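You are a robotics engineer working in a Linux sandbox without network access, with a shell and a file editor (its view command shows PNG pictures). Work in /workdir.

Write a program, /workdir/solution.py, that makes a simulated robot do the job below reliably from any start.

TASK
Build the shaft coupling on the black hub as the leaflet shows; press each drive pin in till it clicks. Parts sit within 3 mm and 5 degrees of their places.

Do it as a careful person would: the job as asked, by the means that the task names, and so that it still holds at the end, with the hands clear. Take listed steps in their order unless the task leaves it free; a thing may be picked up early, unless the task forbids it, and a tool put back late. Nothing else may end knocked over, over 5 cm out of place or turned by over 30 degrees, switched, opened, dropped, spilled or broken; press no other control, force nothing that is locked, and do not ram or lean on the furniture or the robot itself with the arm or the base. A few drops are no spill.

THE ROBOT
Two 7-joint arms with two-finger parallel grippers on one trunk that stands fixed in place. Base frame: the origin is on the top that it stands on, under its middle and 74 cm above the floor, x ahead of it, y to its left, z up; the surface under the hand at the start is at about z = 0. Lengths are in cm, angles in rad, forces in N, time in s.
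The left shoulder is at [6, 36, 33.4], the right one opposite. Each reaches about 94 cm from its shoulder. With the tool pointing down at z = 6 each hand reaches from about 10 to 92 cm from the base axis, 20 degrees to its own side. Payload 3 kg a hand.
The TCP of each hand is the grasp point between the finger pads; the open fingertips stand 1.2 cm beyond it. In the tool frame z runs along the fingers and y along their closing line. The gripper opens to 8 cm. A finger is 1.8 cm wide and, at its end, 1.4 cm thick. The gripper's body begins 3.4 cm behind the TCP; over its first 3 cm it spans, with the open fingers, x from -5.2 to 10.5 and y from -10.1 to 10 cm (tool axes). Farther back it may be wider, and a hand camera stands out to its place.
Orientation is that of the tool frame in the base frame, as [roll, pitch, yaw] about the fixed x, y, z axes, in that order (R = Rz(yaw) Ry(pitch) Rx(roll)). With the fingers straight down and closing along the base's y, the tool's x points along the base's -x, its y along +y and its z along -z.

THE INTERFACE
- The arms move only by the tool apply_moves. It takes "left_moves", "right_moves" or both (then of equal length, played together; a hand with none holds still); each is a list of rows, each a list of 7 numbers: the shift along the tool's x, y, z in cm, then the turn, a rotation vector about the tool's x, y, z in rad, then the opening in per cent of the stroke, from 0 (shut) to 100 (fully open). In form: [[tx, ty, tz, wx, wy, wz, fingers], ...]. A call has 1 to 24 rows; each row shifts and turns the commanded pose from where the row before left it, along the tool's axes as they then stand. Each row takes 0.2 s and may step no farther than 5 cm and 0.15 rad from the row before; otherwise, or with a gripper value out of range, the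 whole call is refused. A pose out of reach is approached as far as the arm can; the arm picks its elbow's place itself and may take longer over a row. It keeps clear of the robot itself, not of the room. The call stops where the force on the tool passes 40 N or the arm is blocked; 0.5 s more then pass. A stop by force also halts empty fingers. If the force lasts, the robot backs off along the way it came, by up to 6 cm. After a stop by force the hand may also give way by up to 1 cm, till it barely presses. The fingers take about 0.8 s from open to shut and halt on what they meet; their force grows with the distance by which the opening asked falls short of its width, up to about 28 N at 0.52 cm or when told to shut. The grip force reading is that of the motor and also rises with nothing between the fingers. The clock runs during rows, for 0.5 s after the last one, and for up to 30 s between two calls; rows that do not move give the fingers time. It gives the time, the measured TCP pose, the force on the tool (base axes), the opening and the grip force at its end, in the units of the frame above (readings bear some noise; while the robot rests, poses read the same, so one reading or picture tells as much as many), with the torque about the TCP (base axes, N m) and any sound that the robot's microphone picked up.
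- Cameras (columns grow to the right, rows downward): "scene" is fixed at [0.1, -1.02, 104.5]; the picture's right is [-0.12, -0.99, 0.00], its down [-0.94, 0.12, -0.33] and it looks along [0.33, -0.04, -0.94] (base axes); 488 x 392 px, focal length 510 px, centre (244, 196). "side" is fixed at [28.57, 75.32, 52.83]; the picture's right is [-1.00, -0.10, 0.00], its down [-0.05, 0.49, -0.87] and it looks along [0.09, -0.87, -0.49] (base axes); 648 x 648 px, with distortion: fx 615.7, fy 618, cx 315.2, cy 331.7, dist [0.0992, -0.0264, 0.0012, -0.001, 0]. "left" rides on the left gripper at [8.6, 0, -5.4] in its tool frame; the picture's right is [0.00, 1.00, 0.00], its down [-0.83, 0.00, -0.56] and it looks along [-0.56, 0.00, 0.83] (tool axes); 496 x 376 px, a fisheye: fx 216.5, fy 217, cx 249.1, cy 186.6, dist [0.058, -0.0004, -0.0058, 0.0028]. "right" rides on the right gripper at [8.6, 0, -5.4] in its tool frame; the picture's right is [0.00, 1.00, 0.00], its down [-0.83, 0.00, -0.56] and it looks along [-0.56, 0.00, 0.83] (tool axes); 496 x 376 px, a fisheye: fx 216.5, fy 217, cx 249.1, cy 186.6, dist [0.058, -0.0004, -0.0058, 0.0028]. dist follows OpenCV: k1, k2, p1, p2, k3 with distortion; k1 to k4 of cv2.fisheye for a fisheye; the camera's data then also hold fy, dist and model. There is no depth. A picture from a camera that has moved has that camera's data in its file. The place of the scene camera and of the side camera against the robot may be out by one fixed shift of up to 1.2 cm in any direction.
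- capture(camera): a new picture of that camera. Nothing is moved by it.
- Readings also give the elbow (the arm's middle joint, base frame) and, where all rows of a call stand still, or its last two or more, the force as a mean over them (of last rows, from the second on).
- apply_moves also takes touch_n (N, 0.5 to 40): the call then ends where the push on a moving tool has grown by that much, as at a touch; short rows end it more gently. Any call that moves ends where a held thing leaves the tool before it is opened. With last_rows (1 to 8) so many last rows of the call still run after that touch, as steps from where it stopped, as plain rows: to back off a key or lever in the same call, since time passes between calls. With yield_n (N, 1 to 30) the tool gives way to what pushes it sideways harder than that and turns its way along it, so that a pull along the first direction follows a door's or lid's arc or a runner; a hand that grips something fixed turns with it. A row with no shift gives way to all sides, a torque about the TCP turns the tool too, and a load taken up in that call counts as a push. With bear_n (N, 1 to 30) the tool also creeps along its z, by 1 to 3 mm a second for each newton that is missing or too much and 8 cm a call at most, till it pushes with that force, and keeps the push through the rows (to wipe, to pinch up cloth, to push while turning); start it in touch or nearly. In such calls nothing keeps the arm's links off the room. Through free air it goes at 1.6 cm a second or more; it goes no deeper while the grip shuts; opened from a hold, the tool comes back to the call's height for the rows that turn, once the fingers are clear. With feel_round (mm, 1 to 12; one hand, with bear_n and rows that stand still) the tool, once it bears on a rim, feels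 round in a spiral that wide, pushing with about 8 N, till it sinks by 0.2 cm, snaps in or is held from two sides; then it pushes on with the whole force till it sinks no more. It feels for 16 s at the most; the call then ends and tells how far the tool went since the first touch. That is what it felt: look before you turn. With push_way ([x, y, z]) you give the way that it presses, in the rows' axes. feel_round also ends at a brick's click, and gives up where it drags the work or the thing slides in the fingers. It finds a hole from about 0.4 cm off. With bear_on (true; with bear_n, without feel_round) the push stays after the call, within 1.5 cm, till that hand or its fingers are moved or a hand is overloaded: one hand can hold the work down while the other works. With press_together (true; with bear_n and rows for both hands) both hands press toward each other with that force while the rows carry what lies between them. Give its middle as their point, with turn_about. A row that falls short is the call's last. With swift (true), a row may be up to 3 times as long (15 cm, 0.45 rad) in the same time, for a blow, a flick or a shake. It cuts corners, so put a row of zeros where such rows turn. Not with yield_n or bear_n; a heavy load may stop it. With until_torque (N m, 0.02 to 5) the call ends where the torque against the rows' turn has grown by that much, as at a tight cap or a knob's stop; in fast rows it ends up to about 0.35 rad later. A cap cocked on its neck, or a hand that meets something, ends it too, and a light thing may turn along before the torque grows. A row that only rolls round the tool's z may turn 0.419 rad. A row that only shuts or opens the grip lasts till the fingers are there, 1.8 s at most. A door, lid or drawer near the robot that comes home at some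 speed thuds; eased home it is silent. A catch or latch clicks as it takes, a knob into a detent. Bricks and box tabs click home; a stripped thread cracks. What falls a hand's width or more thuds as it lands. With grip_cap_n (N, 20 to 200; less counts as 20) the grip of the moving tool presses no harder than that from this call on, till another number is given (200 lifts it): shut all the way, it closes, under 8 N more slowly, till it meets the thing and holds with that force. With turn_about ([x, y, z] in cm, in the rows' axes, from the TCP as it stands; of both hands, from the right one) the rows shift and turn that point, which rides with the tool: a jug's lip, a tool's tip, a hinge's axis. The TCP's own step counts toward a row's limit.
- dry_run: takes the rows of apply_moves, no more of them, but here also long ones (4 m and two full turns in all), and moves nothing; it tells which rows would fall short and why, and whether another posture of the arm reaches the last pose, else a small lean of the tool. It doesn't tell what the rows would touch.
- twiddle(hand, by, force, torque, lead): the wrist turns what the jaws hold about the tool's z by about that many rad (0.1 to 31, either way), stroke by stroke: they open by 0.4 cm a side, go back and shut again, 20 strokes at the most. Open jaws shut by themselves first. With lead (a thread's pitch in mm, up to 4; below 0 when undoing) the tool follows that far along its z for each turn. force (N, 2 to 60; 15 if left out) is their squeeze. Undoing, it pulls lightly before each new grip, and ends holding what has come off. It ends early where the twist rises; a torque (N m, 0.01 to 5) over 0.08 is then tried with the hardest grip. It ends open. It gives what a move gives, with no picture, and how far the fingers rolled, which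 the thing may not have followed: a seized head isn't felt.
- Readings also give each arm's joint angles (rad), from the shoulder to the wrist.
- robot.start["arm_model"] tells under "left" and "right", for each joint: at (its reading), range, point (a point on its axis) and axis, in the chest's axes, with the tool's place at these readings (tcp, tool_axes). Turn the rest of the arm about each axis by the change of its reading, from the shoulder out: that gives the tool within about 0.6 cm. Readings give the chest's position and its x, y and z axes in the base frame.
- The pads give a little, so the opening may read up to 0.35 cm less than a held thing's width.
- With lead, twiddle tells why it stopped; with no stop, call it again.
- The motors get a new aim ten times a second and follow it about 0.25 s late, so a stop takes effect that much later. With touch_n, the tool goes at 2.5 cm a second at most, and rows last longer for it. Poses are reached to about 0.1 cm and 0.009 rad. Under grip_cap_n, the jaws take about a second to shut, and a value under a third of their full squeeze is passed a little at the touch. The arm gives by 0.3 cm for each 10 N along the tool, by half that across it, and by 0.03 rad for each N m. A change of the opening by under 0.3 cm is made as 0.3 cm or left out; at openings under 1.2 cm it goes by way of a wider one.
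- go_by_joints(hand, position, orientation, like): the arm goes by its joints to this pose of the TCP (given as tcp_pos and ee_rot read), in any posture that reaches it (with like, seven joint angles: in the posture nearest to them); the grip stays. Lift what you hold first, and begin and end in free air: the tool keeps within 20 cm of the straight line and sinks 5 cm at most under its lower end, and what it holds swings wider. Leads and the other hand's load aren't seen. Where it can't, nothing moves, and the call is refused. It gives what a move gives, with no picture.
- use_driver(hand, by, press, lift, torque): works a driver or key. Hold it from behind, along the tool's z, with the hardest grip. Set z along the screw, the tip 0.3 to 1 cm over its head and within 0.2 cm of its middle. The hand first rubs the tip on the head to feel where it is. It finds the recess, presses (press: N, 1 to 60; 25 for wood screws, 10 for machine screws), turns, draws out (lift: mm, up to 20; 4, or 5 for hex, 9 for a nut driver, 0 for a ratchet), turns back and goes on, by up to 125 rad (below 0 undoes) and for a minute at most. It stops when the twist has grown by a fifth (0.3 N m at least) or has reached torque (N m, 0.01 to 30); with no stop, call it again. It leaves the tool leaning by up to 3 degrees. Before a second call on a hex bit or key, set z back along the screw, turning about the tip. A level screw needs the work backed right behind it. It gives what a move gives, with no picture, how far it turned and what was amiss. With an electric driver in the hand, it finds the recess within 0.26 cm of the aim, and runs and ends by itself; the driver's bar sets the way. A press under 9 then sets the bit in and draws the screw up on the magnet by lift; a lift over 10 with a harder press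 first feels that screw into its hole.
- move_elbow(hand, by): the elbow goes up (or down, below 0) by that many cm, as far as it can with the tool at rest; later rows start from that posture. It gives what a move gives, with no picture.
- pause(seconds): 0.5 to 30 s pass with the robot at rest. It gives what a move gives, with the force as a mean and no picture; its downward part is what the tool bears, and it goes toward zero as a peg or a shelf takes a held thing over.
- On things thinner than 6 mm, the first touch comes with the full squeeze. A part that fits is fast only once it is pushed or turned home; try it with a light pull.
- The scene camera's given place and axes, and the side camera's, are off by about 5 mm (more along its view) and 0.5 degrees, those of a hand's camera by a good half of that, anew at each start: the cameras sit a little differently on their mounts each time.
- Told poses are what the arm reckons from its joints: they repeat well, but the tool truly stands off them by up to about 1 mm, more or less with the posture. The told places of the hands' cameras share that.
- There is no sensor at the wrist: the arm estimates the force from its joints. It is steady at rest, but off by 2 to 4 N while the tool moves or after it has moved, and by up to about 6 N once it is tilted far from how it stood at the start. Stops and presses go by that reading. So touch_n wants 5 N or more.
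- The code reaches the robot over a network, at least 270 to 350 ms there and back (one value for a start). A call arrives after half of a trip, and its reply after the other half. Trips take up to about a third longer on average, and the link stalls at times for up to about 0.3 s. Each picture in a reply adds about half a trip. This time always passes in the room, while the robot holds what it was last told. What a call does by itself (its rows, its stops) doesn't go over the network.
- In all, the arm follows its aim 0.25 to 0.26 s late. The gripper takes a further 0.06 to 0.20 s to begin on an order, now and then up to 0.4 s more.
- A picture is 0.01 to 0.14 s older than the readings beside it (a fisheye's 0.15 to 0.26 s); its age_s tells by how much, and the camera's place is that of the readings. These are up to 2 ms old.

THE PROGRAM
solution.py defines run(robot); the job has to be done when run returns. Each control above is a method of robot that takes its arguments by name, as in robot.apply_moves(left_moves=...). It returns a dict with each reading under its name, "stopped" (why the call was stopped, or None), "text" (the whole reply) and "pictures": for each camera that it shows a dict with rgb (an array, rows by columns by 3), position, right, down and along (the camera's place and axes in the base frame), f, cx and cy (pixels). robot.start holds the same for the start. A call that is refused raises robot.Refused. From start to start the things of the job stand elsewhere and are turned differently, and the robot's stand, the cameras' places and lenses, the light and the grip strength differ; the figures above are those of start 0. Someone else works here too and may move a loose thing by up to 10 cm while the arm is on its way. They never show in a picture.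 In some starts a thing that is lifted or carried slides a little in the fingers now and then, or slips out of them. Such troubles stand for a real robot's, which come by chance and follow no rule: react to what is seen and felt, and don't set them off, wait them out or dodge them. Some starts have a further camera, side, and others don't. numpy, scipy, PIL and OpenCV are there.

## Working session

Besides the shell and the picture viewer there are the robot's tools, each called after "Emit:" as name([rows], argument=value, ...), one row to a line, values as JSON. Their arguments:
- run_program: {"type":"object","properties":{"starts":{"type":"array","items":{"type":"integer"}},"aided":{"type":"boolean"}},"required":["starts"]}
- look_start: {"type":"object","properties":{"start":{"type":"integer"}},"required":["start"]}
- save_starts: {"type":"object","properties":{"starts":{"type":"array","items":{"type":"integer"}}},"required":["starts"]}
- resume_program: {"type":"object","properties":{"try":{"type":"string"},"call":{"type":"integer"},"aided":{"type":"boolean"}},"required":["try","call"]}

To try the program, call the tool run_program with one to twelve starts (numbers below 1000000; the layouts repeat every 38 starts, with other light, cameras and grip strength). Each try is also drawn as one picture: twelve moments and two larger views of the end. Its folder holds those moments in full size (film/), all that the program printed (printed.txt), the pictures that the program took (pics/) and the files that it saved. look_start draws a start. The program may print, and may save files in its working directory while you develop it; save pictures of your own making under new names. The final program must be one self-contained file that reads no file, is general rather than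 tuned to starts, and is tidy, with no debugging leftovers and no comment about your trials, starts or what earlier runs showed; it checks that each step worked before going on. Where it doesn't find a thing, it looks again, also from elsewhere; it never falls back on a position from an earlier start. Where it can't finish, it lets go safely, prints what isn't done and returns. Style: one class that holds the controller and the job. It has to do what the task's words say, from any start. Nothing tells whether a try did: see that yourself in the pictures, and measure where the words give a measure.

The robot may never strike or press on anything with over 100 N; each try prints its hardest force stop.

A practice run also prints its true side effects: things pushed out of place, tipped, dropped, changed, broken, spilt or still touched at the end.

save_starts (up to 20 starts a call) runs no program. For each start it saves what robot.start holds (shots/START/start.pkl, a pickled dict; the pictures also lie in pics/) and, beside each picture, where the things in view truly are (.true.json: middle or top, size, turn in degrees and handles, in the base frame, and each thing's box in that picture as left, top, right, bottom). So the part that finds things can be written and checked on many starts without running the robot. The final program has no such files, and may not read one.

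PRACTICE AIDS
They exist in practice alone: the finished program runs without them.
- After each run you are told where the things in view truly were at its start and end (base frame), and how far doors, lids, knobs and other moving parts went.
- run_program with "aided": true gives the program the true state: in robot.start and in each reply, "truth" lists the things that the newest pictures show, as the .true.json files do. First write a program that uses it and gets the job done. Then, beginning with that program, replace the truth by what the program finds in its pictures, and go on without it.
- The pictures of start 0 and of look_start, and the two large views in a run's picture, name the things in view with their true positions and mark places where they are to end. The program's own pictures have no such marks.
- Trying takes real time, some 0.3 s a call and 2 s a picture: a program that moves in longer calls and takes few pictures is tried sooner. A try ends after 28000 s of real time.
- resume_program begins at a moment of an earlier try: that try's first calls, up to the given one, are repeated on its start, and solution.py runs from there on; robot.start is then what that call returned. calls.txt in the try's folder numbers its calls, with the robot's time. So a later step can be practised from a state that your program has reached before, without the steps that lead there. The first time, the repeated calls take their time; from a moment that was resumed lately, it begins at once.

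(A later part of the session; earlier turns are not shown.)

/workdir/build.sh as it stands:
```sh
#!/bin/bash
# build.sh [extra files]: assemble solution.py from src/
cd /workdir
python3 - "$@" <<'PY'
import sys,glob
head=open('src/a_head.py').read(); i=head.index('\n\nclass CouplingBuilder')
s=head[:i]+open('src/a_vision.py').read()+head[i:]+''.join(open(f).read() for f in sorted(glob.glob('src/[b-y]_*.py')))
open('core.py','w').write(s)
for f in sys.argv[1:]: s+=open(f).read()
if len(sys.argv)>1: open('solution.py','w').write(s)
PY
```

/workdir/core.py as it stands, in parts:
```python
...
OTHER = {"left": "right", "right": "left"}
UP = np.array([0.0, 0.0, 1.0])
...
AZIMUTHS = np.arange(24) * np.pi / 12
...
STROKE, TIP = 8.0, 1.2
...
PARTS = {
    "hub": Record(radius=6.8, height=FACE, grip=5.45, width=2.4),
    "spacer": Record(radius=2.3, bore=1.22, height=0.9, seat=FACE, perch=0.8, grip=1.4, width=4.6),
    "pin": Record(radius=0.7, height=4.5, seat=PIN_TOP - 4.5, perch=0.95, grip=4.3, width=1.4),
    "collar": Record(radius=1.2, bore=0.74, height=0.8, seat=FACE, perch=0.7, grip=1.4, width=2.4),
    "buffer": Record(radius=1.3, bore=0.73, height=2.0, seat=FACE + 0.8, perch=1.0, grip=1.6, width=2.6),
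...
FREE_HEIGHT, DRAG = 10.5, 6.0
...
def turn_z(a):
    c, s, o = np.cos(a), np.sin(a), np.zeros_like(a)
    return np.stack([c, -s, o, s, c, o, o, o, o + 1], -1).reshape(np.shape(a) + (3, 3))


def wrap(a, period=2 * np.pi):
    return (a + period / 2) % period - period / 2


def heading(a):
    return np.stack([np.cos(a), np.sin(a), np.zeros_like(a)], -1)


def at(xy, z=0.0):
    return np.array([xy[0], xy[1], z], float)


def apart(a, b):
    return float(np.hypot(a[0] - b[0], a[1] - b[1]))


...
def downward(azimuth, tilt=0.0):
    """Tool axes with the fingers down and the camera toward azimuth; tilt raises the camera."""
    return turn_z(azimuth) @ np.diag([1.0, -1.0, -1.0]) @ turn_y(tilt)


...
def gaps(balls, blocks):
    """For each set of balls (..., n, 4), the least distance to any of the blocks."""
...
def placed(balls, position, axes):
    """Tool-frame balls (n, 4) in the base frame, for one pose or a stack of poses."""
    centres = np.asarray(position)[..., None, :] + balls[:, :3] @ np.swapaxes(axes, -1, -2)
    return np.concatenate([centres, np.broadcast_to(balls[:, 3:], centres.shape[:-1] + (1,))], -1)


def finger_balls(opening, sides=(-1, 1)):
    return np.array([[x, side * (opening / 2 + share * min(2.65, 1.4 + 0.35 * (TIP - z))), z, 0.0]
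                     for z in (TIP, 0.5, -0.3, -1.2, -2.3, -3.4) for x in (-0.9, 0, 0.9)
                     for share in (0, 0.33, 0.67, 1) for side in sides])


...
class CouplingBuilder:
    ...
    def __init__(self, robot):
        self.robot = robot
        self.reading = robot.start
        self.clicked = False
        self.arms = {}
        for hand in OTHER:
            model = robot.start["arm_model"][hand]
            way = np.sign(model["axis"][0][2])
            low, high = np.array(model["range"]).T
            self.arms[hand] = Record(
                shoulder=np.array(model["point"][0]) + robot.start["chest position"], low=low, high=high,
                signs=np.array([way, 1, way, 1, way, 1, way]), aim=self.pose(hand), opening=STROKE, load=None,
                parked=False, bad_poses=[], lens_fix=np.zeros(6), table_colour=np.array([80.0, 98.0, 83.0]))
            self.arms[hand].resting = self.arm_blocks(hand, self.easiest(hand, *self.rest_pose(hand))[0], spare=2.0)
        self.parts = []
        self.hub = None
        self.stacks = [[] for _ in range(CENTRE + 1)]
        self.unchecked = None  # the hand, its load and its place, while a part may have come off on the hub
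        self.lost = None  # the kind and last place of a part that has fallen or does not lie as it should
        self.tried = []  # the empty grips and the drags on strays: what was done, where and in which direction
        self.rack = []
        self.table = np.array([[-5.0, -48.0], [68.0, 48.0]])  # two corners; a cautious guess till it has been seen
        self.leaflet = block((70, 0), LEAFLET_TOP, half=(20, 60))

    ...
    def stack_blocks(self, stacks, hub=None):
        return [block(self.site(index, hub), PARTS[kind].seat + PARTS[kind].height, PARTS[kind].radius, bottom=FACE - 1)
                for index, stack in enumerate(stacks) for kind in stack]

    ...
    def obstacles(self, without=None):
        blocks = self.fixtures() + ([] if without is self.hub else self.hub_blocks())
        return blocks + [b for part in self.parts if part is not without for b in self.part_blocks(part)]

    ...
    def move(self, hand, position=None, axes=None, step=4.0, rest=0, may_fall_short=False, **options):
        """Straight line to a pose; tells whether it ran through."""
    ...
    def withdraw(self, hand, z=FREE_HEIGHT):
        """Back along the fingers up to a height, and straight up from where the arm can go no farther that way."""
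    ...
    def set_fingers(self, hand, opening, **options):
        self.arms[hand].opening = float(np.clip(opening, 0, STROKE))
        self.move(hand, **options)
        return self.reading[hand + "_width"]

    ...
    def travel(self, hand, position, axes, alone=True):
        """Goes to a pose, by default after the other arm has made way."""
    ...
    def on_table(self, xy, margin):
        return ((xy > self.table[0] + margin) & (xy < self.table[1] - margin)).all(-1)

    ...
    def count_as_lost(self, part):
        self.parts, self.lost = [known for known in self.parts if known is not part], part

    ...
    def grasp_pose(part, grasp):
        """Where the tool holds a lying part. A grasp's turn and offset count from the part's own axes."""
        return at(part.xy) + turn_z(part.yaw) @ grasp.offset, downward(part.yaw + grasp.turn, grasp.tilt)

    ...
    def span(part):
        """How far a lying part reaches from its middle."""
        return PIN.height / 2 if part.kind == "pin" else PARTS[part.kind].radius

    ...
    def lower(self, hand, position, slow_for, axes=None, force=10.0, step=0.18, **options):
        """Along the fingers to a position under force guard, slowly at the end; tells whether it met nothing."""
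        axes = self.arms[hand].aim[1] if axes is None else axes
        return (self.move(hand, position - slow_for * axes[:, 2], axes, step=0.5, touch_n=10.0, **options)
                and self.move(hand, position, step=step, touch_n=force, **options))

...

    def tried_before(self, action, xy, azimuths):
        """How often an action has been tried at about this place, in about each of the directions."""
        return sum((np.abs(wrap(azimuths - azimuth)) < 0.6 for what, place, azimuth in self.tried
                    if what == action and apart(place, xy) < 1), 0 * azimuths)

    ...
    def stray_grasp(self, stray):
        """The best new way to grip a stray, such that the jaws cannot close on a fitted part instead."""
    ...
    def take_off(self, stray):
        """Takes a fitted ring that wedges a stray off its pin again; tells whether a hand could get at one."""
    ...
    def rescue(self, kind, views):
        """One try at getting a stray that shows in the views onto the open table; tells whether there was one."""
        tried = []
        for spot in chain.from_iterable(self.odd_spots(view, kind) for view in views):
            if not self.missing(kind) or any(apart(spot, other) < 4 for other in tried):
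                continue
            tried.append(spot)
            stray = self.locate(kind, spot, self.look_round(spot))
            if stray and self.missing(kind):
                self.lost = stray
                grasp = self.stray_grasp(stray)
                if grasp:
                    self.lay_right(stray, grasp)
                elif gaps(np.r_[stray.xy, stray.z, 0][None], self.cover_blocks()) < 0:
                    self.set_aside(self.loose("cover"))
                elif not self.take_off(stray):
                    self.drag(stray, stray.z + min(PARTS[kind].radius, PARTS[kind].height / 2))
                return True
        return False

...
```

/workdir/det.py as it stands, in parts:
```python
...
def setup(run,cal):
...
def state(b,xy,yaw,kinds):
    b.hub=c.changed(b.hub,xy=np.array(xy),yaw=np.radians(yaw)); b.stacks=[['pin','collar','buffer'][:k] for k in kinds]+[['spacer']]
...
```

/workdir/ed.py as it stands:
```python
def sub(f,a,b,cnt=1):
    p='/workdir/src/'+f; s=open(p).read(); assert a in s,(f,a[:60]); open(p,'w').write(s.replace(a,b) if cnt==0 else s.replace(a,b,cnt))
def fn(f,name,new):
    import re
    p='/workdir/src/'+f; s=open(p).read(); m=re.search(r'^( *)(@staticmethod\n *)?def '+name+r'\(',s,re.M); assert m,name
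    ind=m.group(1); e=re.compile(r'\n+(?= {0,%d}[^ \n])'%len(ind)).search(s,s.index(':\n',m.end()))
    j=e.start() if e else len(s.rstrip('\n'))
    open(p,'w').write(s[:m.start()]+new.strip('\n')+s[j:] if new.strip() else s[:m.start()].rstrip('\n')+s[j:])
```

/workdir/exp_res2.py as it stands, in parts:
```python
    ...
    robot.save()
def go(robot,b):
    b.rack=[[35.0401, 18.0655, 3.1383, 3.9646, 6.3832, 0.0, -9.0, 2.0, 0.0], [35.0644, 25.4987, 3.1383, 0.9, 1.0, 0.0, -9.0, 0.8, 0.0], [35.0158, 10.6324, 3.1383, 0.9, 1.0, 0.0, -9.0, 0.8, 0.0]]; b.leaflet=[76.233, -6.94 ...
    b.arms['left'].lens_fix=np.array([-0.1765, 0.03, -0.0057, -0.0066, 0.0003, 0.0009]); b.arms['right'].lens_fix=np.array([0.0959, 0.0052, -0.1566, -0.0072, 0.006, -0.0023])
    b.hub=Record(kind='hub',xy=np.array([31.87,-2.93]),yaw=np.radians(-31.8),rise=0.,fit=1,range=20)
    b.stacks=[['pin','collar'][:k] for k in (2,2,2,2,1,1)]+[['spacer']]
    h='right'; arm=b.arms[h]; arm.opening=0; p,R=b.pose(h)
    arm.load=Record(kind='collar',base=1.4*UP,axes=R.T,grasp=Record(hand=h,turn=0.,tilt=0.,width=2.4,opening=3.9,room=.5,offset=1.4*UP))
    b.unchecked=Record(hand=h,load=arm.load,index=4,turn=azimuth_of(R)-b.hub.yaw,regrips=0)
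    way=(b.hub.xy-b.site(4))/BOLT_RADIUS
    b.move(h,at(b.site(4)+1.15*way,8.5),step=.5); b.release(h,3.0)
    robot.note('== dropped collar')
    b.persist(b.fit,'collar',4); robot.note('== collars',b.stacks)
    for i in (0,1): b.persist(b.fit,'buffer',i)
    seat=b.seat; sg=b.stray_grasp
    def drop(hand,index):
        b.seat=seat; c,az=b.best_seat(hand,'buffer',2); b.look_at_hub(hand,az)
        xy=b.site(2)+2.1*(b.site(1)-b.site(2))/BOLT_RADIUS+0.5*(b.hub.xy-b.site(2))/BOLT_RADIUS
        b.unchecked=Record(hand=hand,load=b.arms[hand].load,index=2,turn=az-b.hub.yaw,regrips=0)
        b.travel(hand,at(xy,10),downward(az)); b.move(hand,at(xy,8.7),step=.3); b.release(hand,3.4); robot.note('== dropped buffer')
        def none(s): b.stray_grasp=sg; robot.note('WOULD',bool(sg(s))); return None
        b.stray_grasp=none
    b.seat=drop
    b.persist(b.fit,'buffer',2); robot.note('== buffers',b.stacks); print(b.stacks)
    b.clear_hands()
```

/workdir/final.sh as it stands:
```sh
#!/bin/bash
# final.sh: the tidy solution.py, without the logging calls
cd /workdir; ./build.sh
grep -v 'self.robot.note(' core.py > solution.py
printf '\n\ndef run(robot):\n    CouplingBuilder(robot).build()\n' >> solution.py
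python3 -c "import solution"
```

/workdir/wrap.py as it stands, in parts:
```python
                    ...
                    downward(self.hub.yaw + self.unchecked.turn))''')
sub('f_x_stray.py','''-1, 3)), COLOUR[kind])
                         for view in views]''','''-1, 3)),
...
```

```bash
cd /workdir; python3 - <<'E'
from ed import *
fn('f_x_stray.py','drag','''
    def strokes(self, part, top):
        """Strokes of the fingertips that would bring a part into the open, the likeliest first.

        A stroke draws the part by its top or pushes it from behind."""
        radius, blocks = PARTS[part.kind].radius, self.obstacles(part)
        paths = at(part.xy, top) + np.linspace(0, DRAG, 7)[:, None] * heading(AZIMUTHS)[:, None]
        hindrance = np.minimum(gaps(np.insert(paths[:, 1:, None], 3, 0.0, -1), blocks) - radius, 0.3).sum(1)
        ends = np.insert(paths[:, -1:] * [1, 1, 0], 3, radius, -1)
        merit = 3 * hindrance + np.minimum(gaps(ends, blocks), 5) - 9 * ~self.on_table(ends[:, 0, :2], 8)
        strokes = []
        for k, tilt, aside in product(np.argsort(-merit)[:10], (0.0, 0.5, 0.8, 0.95), (0.0, 0.4, -0.4, 0.8, -0.8)):
            starts = [("draw", ahead, top, 2 * ahead) for ahead in (0.0, 0.5, 1.0, 1.7)
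                      if np.hypot(ahead, aside) <= radius + (0.6 if tilt == 0 else -0.1)]
            starts += [("push", -self.span(part) - 1.5, top - 0.55, 3.0)] * (tilt == 0)
            for action, ahead, height, doubt in starts:
                doubt += 8 * tilt + 2 * abs(aside) - merit[k] + 6 * self.tried_before(action, part.xy, AZIMUTHS[k])
                strokes.append(Record(action=action, azimuth=AZIMUTHS[k], tilt=tilt, doubt=doubt,
                                      start=at(part.xy, height) + turn_z(AZIMUTHS[k]) @ [ahead, aside, 0]))
        return sorted(strokes, key=lambda stroke: stroke.doubt)

    def stroke_pose(self, stroke, blocks):
        """The hand that is best placed for a stroke and its pose at the start; None if neither has room."""
        axes = downward(AZIMUTHS, stroke.tilt)
        positions, options = stroke.start - axes @ [-0.9 * (stroke.tilt > 0), 0, TIP], []
        path = positions + 0.05 * UP + np.linspace(0, DRAG, 5)[:, None, None] * heading(stroke.azimuth)
        fingers = finger_balls(0.0)
        free = np.flatnonzero(gaps(placed(fingers, path, axes), blocks).min(0) > 0.12)
        for hand in OTHER if len(free) else ():
            costs = sum(self.costs(hand, points[free], axes[free], fingers, blocks, approach, 0.15)
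                        for points, approach in zip(path[::2], (6.0, 0, 0)))
            options += [(cost, hand, k) for cost, k in zip(costs, free) if np.isfinite(cost)]
        return next(((hand, positions[k], axes[k]) for _, hand, k in sorted(options)), None)

    def drag(self, part, top):
        """Brings a part that cannot be gripped into the open with the shut fingertips."""
        for stroke in self.strokes(part, top):
            pose = self.stroke_pose(stroke, self.obstacles(part))
            if pose:
                break
        else:
            raise RuntimeError(f"no hand can get at the {part.kind}")
        (hand, position, axes), way = pose, DRAG * heading(stroke.azimuth)
        self.robot.note("DRAG", part.kind, part.xy.round(2), stroke.action, round(np.degrees(stroke.azimuth)), stroke.tilt, (turn_z(-stroke.azimuth) @ (stroke.start - at(part.xy))).round(2), round(stroke.doubt, 1), hand)
        self.tried = [entry for entry in self.tried if entry[0] != "grip"] + [(stroke.action, part.xy, stroke.azimuth)]
        self.travel(hand, position - 5.5 * axes[:, 2], axes)
        self.set_fingers(hand, 0)
        self.lower(hand, position, 1.5, force=5.0, may_fall_short=True)
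        if stroke.action == "draw":
            if not self.reading["stopped"]:
                self.move(hand, position - 0.6 * UP, step=0.1, touch_n=5.0, may_fall_short=True)
            self.move(hand, self.pose(hand)[0] - 0.15 * UP, may_fall_short=True)
        self.move(hand, self.arms[hand].aim[0] + way, step=0.3, touch_n=15.0, may_fall_short=True)
        self.withdraw(hand)
        part.xy = part.xy + way[:2]
        self.count_as_lost(part)
''')
fn('f_x_stray.py','tried_before','''
    def tried_before(self, action, xy, azimuth):
        """How often an action has been tried at about this place and in about this direction."""
        return sum(what == action and apart(place, xy) < 1 and abs(wrap(azimuth - way)) < 0.6
                   for what, place, way in self.tried)
''')
sub('f_x_stray.py','''                    self.drag(stray, stray.z + min(PARTS[kind].radius, PARTS[kind].height / 2))
''','''                    sizes = sorted([PARTS[kind].radius, PARTS[kind].height / 2])
                    self.drag(stray, stray.z + sizes[int(kind == "collar" and stray.long)])
''')
sub('a_head.py','the empty grips and the drags on strays','the empty grips and the strokes on strays')
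E
./build.sh; awk 'length>120' core.py | grep -v robot.note; cat > plan2.py <<'E'
import numpy as np,core as c,det,offl,time
class Stop(Exception): pass
class R(offl.R0):
    def note(s,*a):
        print('    ',*a)
        if a[0] in('TAKE OFF',): raise Stop
def stop(*a): raise Stop
def show(b,tag,kind,p,long=False,yaw=0.,n=4):
    s=c.Record(kind=kind,xy=np.array(p[:2]),z=p[2],yaw=np.radians(yaw),long=long); b.tried=[]; b.robot=R(); print(tag); b.travel=stop
    while True:
        g=b.stray_grasp(s)
        if not g: break
        print('    grip',g.hand,round(np.degrees(g.turn)),g.tilt,g.width,round(g.opening,1),g.offset.round(2),round(g.cost,1),'bypin',c.gaps(c.placed(c.finger_balls(0.0), *b.grasp_pose(s,g)), b.stack_blocks(b.stacks[:6])).round(2))
        b.tried+=[('grip',s.xy,s.yaw+g.turn+f) for f in(0,np.pi)]
    sizes = sorted([c.PARTS[kind].radius, c.PARTS[kind].height / 2]); t=time.time()
    for f in [lambda:b.take_off(s)]+[lambda:b.drag(s,s.z+sizes[int(kind=='collar' and long)])]*n:
        try: f()
        except Stop: pass
        except RuntimeError as e: print('    ',e)
    print('    t',round(time.time()-t,1))
if __name__=='__main__':
    b,P=det.setup('034_start168',23)
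    det.state(b,(31.97,-3.01),-30.4,[2,2,2,2,1,1]); show(b,'edge','collar',(29.41,-5.1,4.88),True,135,6); show(b,'edge2','collar',(29.75,-5.07,4.86),True,160);show(b,'flat','collar',(29.9,-6.2,4.28))
    det.state(b,(31.87,-2.93),-31.8,[2,2,2,2,2,1]); show(b,'168 trapped','collar',(29.11,-4.24,4.9),True,118); show(b,'flat','collar',(29.9,-6.2,4.28))
    print(b.leaflet); fx=b.leaflet[0]-20
    for y in (-20,-10):
        show(b,'leaflet pin','pin',(fx-0.6,y,.7),True,90,2); show(b,'leaflet collar','collar',(fx-1,y,.4),n=2)
    show(b,'mast buffer','buffer',(6.8,0,1.),n=2); show(b,'hub side collar','collar',(31.87,5.1,.4),n=2)
    b,P=det.setup('034_start165',53)
    det.state(b,(20.4,7.85),17,[3,3,3,2,2,2]); show(b,'165 free','buffer',(16.9,7.9,5.2))
    for k in ([3,3,2,2,3,2],):
        det.state(b,(20.25,7.75),17,k); show(b,f'165 {k}','buffer',(17.11,8.49,5.1))
E
python3 plan2.py
```

```text
edge
     DRAG collar [29.41 -5.1 ] draw 270 0.0 [-0.    0.4   6.08] -3.5 left
     DRAG collar [29.41 -5.1 ] push 270 0.0 [-2.7   0.4   5.53] -0.5 left
     DRAG collar [29.41 -5.1 ] draw 270 0.0 [-0.    0.4   6.08] 2.5 left
     DRAG collar [29.41 -5.1 ] draw 150 0.0 [ 0.   -0.8   6.08] 3.5 left
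     DRAG collar [29.41 -5.1 ] draw 90 0.0 [ 0.   -0.4   6.08] 4.4 left
     DRAG collar [29.41 -5.1 ] push 270 0.0 [-2.7   0.4   5.53] 5.5 left
    t 2.1
edge2
     DRAG collar [29.75 -5.07] draw 270 0.0 [0.   0.   6.06] -5.1 left
     DRAG collar [29.75 -5.07] push 270 0.0 [-2.7  -0.    5.51] -2.1 left
     DRAG collar [29.75 -5.07] draw 270 0.0 [0.   0.   6.06] 0.9 left
     DRAG collar [29.75 -5.07] draw 90 0.0 [0.   0.   6.06] 1.7 left
    t 0.3
flat
     DRAG collar [29.9 -6.2] draw 240 0.0 [-0.   -0.4   4.68] -0.3 left
     DRAG collar [29.9 -6.2] draw 195 0.0 [1.   0.4  4.68] 3.9 left
     DRAG collar [29.9 -6.2] draw 285 0.0 [ 1.   -0.8   4.68] 4.5 left
     DRAG collar [29.9 -6.2] draw 240 0.0 [-0.   -0.4   4.68] 5.7 left
    t 1.5
168 trapped
    grip left 277 0.6 2.4 3.3 [-0.12  0.92  6.25] 9.5 bypin -0.48
     TAKE OFF collar 4 left 1.05
     DRAG collar [29.11 -4.24] draw 150 0.0 [ 0.  -0.4  6.1] -1.7 left
     DRAG collar [29.11 -4.24] draw 270 0.0 [-0.   0.4  6.1] -0.5 left
     DRAG collar [29.11 -4.24] push 150 0.0 [-2.7  -0.4   5.55] 1.3 left
     DRAG collar [29.11 -4.24] draw 330 0.0 [-0.   0.4  6.1] 2.6 left
    t 0.4
flat
     TAKE OFF collar 4 left 3.67
     DRAG collar [29.9 -6.2] draw 240 0.0 [0.   0.   4.68] -1.2 left
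     DRAG collar [29.9 -6.2] draw 285 0.0 [ 1.   -0.4   4.68] 4.0 left
     DRAG collar [29.9 -6.2] draw 240 0.0 [0.   0.   4.68] 4.8 left
     DRAG collar [29.9 -6.2] draw 195 0.0 [1.   0.4  4.68] 5.9 left
    t 1.4
[np.float64(76.23299761484924), np.float64(-6.945734594387405), np.float64(-0.009836067868626064), 20, np.float64(21.5), 0.0, -9.0, 27.0, 0.5]
leaflet pin
     DRAG pin [ 55.63 -20.  ] draw 195 0.5 [-0.  -0.4  1.4] -5.5 left
     DRAG pin [ 55.63 -20.  ] draw 150 0.5 [0.  0.4 1.4] -5.0 left
    t 6.6
leaflet collar
    grip left 180 -0.3 2.4 4.2 [-0.37  0.    1.58] 14.0 bypin 99.0
     DRAG collar [ 55.23 -20.  ] draw 180 0.0 [1.7 0.  0.8] -6.9 left
     DRAG collar [ 55.23 -20.  ] draw 135 0.0 [1.7 0.  0.8] -5.4 right
    t 4.7
leaflet pin
     DRAG pin [ 55.63 -10.  ] draw 150 0.0 [1.  0.8 1.4] -6.3 right
     DRAG pin [ 55.63 -10.  ] draw 210 0.0 [ 1.  -0.8  1.4] -6.2 right
    t 6.4
leaflet collar
    grip left 345 0.6 2.4 4.2 [-0.84  0.22  1.67] 13.4 bypin 99.0
     DRAG collar [ 55.23 -10.  ] draw 180 0.0 [1.7 0.  0.8] -7.0 right
     DRAG collar [ 55.23 -10.  ] draw 135 0.0 [1.7 0.  0.8] -5.5 left
    t 5.3
mast buffer
     DRAG buffer [6.8 0. ] draw 15 0.95 [-0.  -0.4  2. ] -2.0 left
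     DRAG buffer [6.8 0. ] draw 315 0.95 [0.  0.4 2. ] -2.0 left
    t 15.0
hub side collar
    grip right 270 0.3 2.4 4.2 [0.   0.37 1.58] 3.8 bypin 1.89
     DRAG collar [31.87  5.1 ] draw 165 0.0 [0.  0.  0.8] -8.6 right
     DRAG collar [31.87  5.1 ] draw 120 0.0 [0.  0.  0.8] -6.8 right
    t 0.3
165 free
    grip right 420 0.3 2.6 4.4 [-0.2  -0.34  6.46] 7.3 bypin -0.32
     TAKE OFF buffer 2 right 3.93
     DRAG buffer [16.9  7.9] draw 150 0.0 [ 0.  -0.4  6.2] -4.3 right
     DRAG buffer [16.9  7.9] push 150 0.0 [-2.8  -0.4   5.65] -1.3 right
     DRAG buffer [16.9  7.9] draw 150 0.0 [ 0.  -0.4  6.2] 1.7 right
     DRAG buffer [16.9  7.9] push 150 0.0 [-2.8  -0.4   5.65] 4.7 right
    t 1.0
165 [3, 3, 2, 2, 3, 2]
    grip left 405 0.6 2.6 3.5 [-0.65 -0.65  6.45] 10.8 bypin -0.11
     DRAG buffer [17.11  8.49] draw 165 0.0 [0.  0.  6.1] -6.5 right
     DRAG buffer [17.11  8.49] push 165 0.0 [-2.8   0.    5.55] -3.5 right
     DRAG buffer [17.11  8.49] draw 165 0.0 [0.  0.  6.1] -0.5 right
     DRAG buffer [17.11  8.49] push 165 0.0 [-2.8   0.    5.55] 2.5 right
    t 0.4
```

```bash
cd /workdir; sed -i "s/^def go(robot,b):/TRIES=10\ndef go(robot,b):/" exp_res2.py; ./build.sh proxy.py model.py exp_res2.py; python3 -c "import solution"
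```

```text
(no output)
```

Emit:
resume_program(try="034_start168", call=330, aided=true)

```text
start 168: the program ran to its end; ended at 1250 s after 246 calls; force stops 0; side effects: none; picture: runs/039_start168/film.png
truly, at the start (base frame, cm): driving hub middle [32.0, -3.0, 2.7], turned -90.0 degrees; brass collar middle [54.4, 26.4, 0.4], turned -165.0 degrees; rubber buffer middle [33.5, -13.1, 1.0], turned 70.0 degrees; brass collar middle [42.6, 11.4, 0.4], turned 130.0 degrees; rubber buffer middle [18.5, -15.0, 1.0], turned -165.0 degrees; brass collar middle [57.1, 20.3, 0.4], turned -106.0 degrees; rubber buffer middle [43.6, -11.3, 1.0], turned -81.0 degrees; brass collar middle [47.8, 3.6, 0.4], turned -3.0 degrees; rubber buffer middle [25.3, -27.3, 1.0], turned 106.0 degrees; brass collar middle [60.4, 28.9, 0.4], turned -15.0 degrees; rubber buffer middle [27.6, 7.6, 1.0], turned 62.0 degrees; brass collar middle [52.3, -2.1, 0.4], turned 142.0 degrees; rubber buffer middle [17.6, -22.5, 1.0], turned 102.0 degrees; nylon spacer middle [51.0, 10.2, 0.5], turned -175.0 degrees; driven hub middle [41.2, -30.4, 2.3], turned -61.0 degrees; drive pin middle [26.9, 18.2, 0.7], turned 116.0 degrees
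truly, at the end (base frame, cm): driving hub middle [31.9, -3.0, 2.7], turned -90.0 degrees; brass collar middle [27.8, -5.4, 4.2], turned 94.0 degrees; rubber buffer middle [35.9, -5.3, 5.6], turned 113.0 degrees; brass collar middle [36.0, -0.7, 4.2], turned 121.0 degrees; rubber buffer middle [18.5, -15.0, 1.0], turned -165.0 degrees; brass collar middle [27.9, -0.7, 4.2], turned 73.0 degrees; rubber buffer middle [17.3, 8.6, 1.0], turned -165.0 degrees; brass collar middle [35.9, -5.4, 4.2], turned 115.0 degrees; rubber buffer middle [25.3, -27.3, 1.0], turned 106.0 degrees; brass collar middle [60.4, 28.9, 0.4], turned -15.0 degrees; rubber buffer middle [31.9, 1.6, 5.6], turned 1.0 degrees; brass collar middle [31.9, 1.6, 4.2], turned -129.0 degrees; rubber buffer middle [17.6, -22.5, 1.0], turned 102.0 degrees; nylon spacer middle [31.9, -3.1, 4.3], turned -51.0 degrees; driven hub middle [41.2, -30.4, 2.3], turned -61.0 degrees; drive pin middle [31.9, 1.6, 4.6], turned 111.0 degrees
Trouble: the right hand has not got hold of the collar
[['pin', 'collar', 'buffer'], ['pin', 'collar'], ['pin', 'collar', 'buffer'], ['pin', 'collar'], ['pin', 'collar'], ['pin'], ['spacer']]
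```

```bash
cd /workdir; grep -nE "LOCATE|TROUBLE|PRESS|SHOWS|==|DRAG|TAKE|WOULD|INHAND|SHORT|take_off/(grip|move|put_down/(lower|release))|lay_right/(lower|set_f)" runs/039_start168/out.txt | cut -c1-220
```

```text
3:== dropped collar
12:PRESS collar False 1.24
14:SHOWS collar 4 False 1.24 [([0.91, 0.7, 5.0], 90)]
23:TROUBLE the right hand has not got hold of the collar
32:PRESS collar False -0.81
34:SHOWS collar 4 False -0.81 [([1.2, 0.24, 5.0], 90)]
48:LOCATE collar [29.2 -5.   2.5] 0.6 676 [29.19 -5.01  4.9 ] True [([-0.09, -0.09, 5.0], 90)]
49:DRAG collar [29.19 -5.01] draw 270 0.0 [-0.   0.8  6.1] -1.7 left
72:LOCATE collar [29.8 -4.8  2.5] 0.69 749 [29.59 -5.52  4.89] True [([0.01, 0.02, 5.0], 90)]
73:DRAG collar [29.59 -5.52] push 270 0.0 [-2.7   0.4   5.54] -2.0 left
100:INHAND collar [-0.04  0.    1.47] [ 0.02  0.06 -0.  ] 0.0 0.65
105:SHORT collar False [-0.05 -0.02 -0.01]
111:PRESS collar False 0.01
113:SHOWS collar 4 False 0.01 [([-0.12, -0.15, 4.2], 0)]
114:== collars [['pin', 'collar'], ['pin', 'collar'], ['pin', 'collar'], ['pin', 'collar'], ['pin', 'collar'], ['pin'], ['spacer']]
131:INHAND buffer [-0.08 -0.    1.64] [ 0.09 -0.1   0.  ] 0.0 0.42
135:SHORT buffer False [-0.02 -0.02  1.96]
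142:PRESS buffer False 0.01
144:SHOWS buffer 0 False 0.01 [([-0.08, -0.04, 5.6], 0)]
162:INHAND buffer [-0.05  0.    1.64] [ 0.07 -0.05  0.  ] 0.0 0.49
166:SHORT buffer False [ 0.01 -0.02  1.95]
173:PRESS buffer False 0.01
175:SHOWS buffer 1 False 0.01 [([-0.02, 0.03, 5.6], 0)]
195:== dropped buffer
204:PRESS buffer False -1.13
206:SHOWS buffer 2 False -1.13 [([1.52, -1.79, 5.3], 27)]
221:LOCATE buffer [33.5 -0.4  2.5] 0.81 1981 [3.342e+01 2.000e-02 5.250e+00] True [([0.08, -0.12, 5.3], 27), ([2.58, -0.72, 5.6], 0)]
222:WOULD True
223:TAKE OFF buffer 1 left 0.0
228:183 1122.9 go/persist/fit/find_lost/rescue/take_off/grip/lower/move l [35.97, -0.63, 6.71] F [-1.1, -1.7, -1.3] w 3.29 0.0 
229:184 1124.1 go/persist/fit/find_lost/rescue/take_off/grip/lower/move l [36.0, -0.73, 6.25] F [-1.8, -0.9, -1.7] w 3.29 0.0 
230:185 1125.6 go/persist/fit/find_lost/rescue/take_off/grip/close_on/set_fingers/move l [36.0, -0.72, 6.25] F [-1.9, -0.9, -1.7] w 2.81 0.1 
231:186 1127.0 go/persist/fit/find_lost/rescue/take_off/grip/close_on/set_fingers/move l [36.01, -0.72, 6.25] F [-1.7, -0.8, -1.7] w 2.48 17.6 
232:187 1130.5 go/persist/fit/find_lost/rescue/take_off/move l [35.94, -0.66, 9.96] F [0.8, -2.1, -3.1] w 2.48 17.9 <buffer [-0.01  0.06  0.66] 0>
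236:191 1139.1 go/persist/fit/find_lost/rescue/take_off/put_down/lower/move l [44.01, 8.01, 2.85] F [-0.9, -0.6, -0.4] w 2.48 17.3 <buffer [-0.11 -0.01  0.65] 0>
237:192 1141.6 go/persist/fit/find_lost/rescue/take_off/put_down/lower/move l [43.97, 8.05, 1.63] F [-0.4, -1.0, 0.2] w 2.48 17.3 stopped in row 7 (left hand): the force on the tool changed by as much as was asked; the c
238:193 1143.3 go/persist/fit/find_lost/rescue/take_off/put_down/release/set_fingers/move l [43.97, 8.05, 1.62] F [-0.3, -1.0, -0.1] w 3.59 0.0 
254:LOCATE buffer [33.7 -0.1  2.5] 0.9 2653 [33.78  0.05  5.23] True [([-0.08, -0.15, 5.2], 29)]
257:211 1187.0 go/persist/fit/find_lost/rescue/lay_right/lower/move r [33.12, 1.31, 7.36] F [0.8, -0.6, 1.9] w 4.4 0.1 
258:212 1189.6 go/persist/fit/find_lost/rescue/lay_right/lower/move r [33.53, 0.57, 6.08] F [0.1, -0.3, 1.0] w 4.4 0.1 
259:213 1191.6 go/persist/fit/find_lost/rescue/lay_right/set_fingers/move r [33.5, 0.59, 6.06] F [0.3, -0.2, 1.2] w 2.26 9.9 
286:INHAND buffer [-0.04 -0.    1.68] [ 0.17 -0.11  0.  ] 0.0 0.52
290:SHORT buffer False [-0.03  0.03  2.25]
297:PRESS buffer True 0.01
299:SHOWS buffer 2 True 0.01 [([0.01, -0.11, 5.6], 0)]
300:== buffers [['pin', 'collar', 'buffer'], ['pin', 'collar'], ['pin', 'collar', 'buffer'], ['pin', 'collar'], ['pin', 'collar'], ['pin'], ['spacer']]
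```

```bash
cd /workdir; cp -r src src_v11; ./final.sh; awk 'length>120' solution.py; grep -n "note(" solution.py | grep -v "self.note" ; python3 -m pyflakes solution.py 2>&1 | head; wc -l solution.py; python3 - <<'E'
import re,ast
s=open('solution.py').read(); t=ast.parse(s)
names=[n.name for n in ast.walk(t) if isinstance(n,ast.FunctionDef)]+[x.id for n in t.body if isinstance(n,ast.Assign) for tt in n.targets for x in ast.walk(tt) if isinstance(x,ast.Name)]
print([n for n in names if len(re.findall(r'\b'+n+r'\b',s))<2])
for f in ast.walk(t):
    if isinstance(f,ast.FunctionDef):
        st={x.id for x in ast.walk(f) if isinstance(x,ast.Name) and isinstance(x.ctx,ast.Store)}; ld={x.id for x in ast.walk(f) if isinstance(x,ast.Name) and isinstance(x.ctx,ast.Load)}
        args={a.arg for a in f.args.args}-{'self'}
        if (st|args)-ld-{'_'}: print(f.name,(st|args)-ld)
E
cp solution.py solution_f4.py; sed -n '/def thread/,/def unexplained/p' solution.py
```

```text
773:    def note(self, view):
python3.13: No module named pyflakes
1715 solution.py
['run', '__init__']
    def thread(self, hand, kind, home):
        """Brings a held part down into its place, feeling for the way in where it meets a rim."""
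        def short():
            return self.pose(hand)[0][2] - home[2]

        entry = {"spacer": SPIGOT_TOP, "pin": FACE}.get(kind, PIN_TOP) - PARTS[kind].seat
        if self.lower(hand, home + (entry - 0.8) * UP, 1.3, force=6.0, step=0.1) and kind != "pin":
            self.move(hand, home - 0.1 * UP, step=0.2, touch_n=8.0)
        for _ in range(2):
            if short() > (0.85 if kind == "pin" else 0.25):
                self.move(hand, rest=4, bear_n=12.0, feel_round=4.0)
        if short() > PARTS[kind].perch:
            raise RuntimeError(f"the {kind} does not find its way in")
        if kind == "pin" and not self.clicked:
            self.move(hand, at(self.arms[hand].aim[0], home[2] - 0.9), step=0.13, touch_n=28.0)

    def press(self, hand, kind, xy):
        """Presses a part on the hub down with the fingertips; tells how far it then stands proud."""
        shape = PARTS[kind]
        top = at(xy, shape.seat + (BOSS_TOP if kind == "cover" else shape.height) + TIP)
        self.withdraw(hand, max(FREE_HEIGHT, top[2] + 2.5))
        self.set_fingers(hand, 0 if kind == "pin" else 2 * shape.bore + 0.45)
        depth, force = (2.0, 38.0) if kind == "pin" else (1.2, 14.0)
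        self.lower(hand, top - depth * UP, depth + 0.8, force=force, step=0.15)
        proud = self.pose(hand)[0][2] - top[2]
        self.withdraw(hand, max(FREE_HEIGHT, top[2] + proud + 1.5))
        return proud

    def seat(self, hand, index):
        """Puts what a hand holds in its place on the hub."""
        load = self.arms[hand].load
        kind, shape = load.kind, PARTS[load.kind]
        turns = np.arange(6) * SIXTH + load.grasp.turn if kind == "cover" else AZIMUTHS
        cost, azimuth = self.best_seat(hand, kind, index, turns)
        if np.isinf(cost):
            raise RuntimeError(f"the {hand} hand cannot reach the {kind}'s place")
        turn = azimuth - self.hub.yaw
        view = self.look_at_hub(hand, azimuth, *((17, 0.0, 0.0) if kind == "cover" else ()))
        if kind != "pin":
            shift, twist, fit = self.measure_load(view)
            if kind == "cover" and fit < 0.25:
                raise RuntimeError("the cover does not sit in the hand as it should")
            trust = 1.0 if kind == "cover" else 0.55 * (fit > 0.15)  # a small ring's picture is as unsure as its grasp
            load.base, turn = load.base + trust * load.axes @ shift, turn - trust * twist
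        axes = downward(self.hub.yaw + turn)
        home = at(self.site(index), shape.seat) - axes @ load.base
        self.unchecked = Record(hand=hand, load=load, index=index, turn=turn, regrips=0)
        self.travel(hand, home + (PIN_TOP + 1.5 - shape.seat) * UP, axes)
        self.clicked = False
        self.thread(hand, kind, home)
        self.release(hand, shape.width + 0.6)
        self.check_seat()

    def check_seat(self):
        """Makes sure of the part under the hand by its click or by touch. One that stays proud is taken off again."""
        hand, load, index = self.unchecked.hand, self.unchecked.load, self.unchecked.index
        kind, shape = load.kind, PARTS[load.kind]
        position, axes = self.pose(hand)
        xy = self.site(index) + axes[:2, 1] * (axes[:2, 1] @ (position[:2] - self.site(index)))
        proud = 0.0 if kind == "pin" and self.clicked else self.press(hand, kind, xy)
        if (self.clicked or abs(proud) < 0.15) if kind == "pin" else abs(proud) < 0.4:
            self.stacks[index].append(kind)
        elif proud > 0 and self.unchecked.regrips < 2:
            self.unchecked.regrips += 1
            self.set_fingers(hand, shape.width + 1.2)
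            self.lower(hand, at(xy, shape.seat + shape.grip + proud - 0.1), 0.5)
            self.close_on(hand, kind, shape.width)
            self.arms[hand].load = load
            self.withdraw(hand, PIN_TOP + 1.5 + shape.grip)
            raise RuntimeError(f"the {kind} does not go home")
        else:
            self.lost = self.lost or Record(kind=kind, xy=xy)
        self.unchecked = None
        self.withdraw(hand)

    def check_again(self):
        """Comes back to a place on the hub after trouble there, to feel whether the part has stayed."""
        hand, shape = self.unchecked.hand, PARTS[self.unchecked.load.kind]
        self.look_at_hub(hand, self.hub.yaw + self.unchecked.turn, 18)
        self.travel(hand, at(self.site(self.unchecked.index), PIN_TOP + 2.5 + shape.grip),
                    downward(self.hub.yaw + self.unchecked.turn))
        self.clicked = False
        self.check_seat()

    # ------------------------------------------------------------------ strays

    def unexplained(self, view, kind):
```

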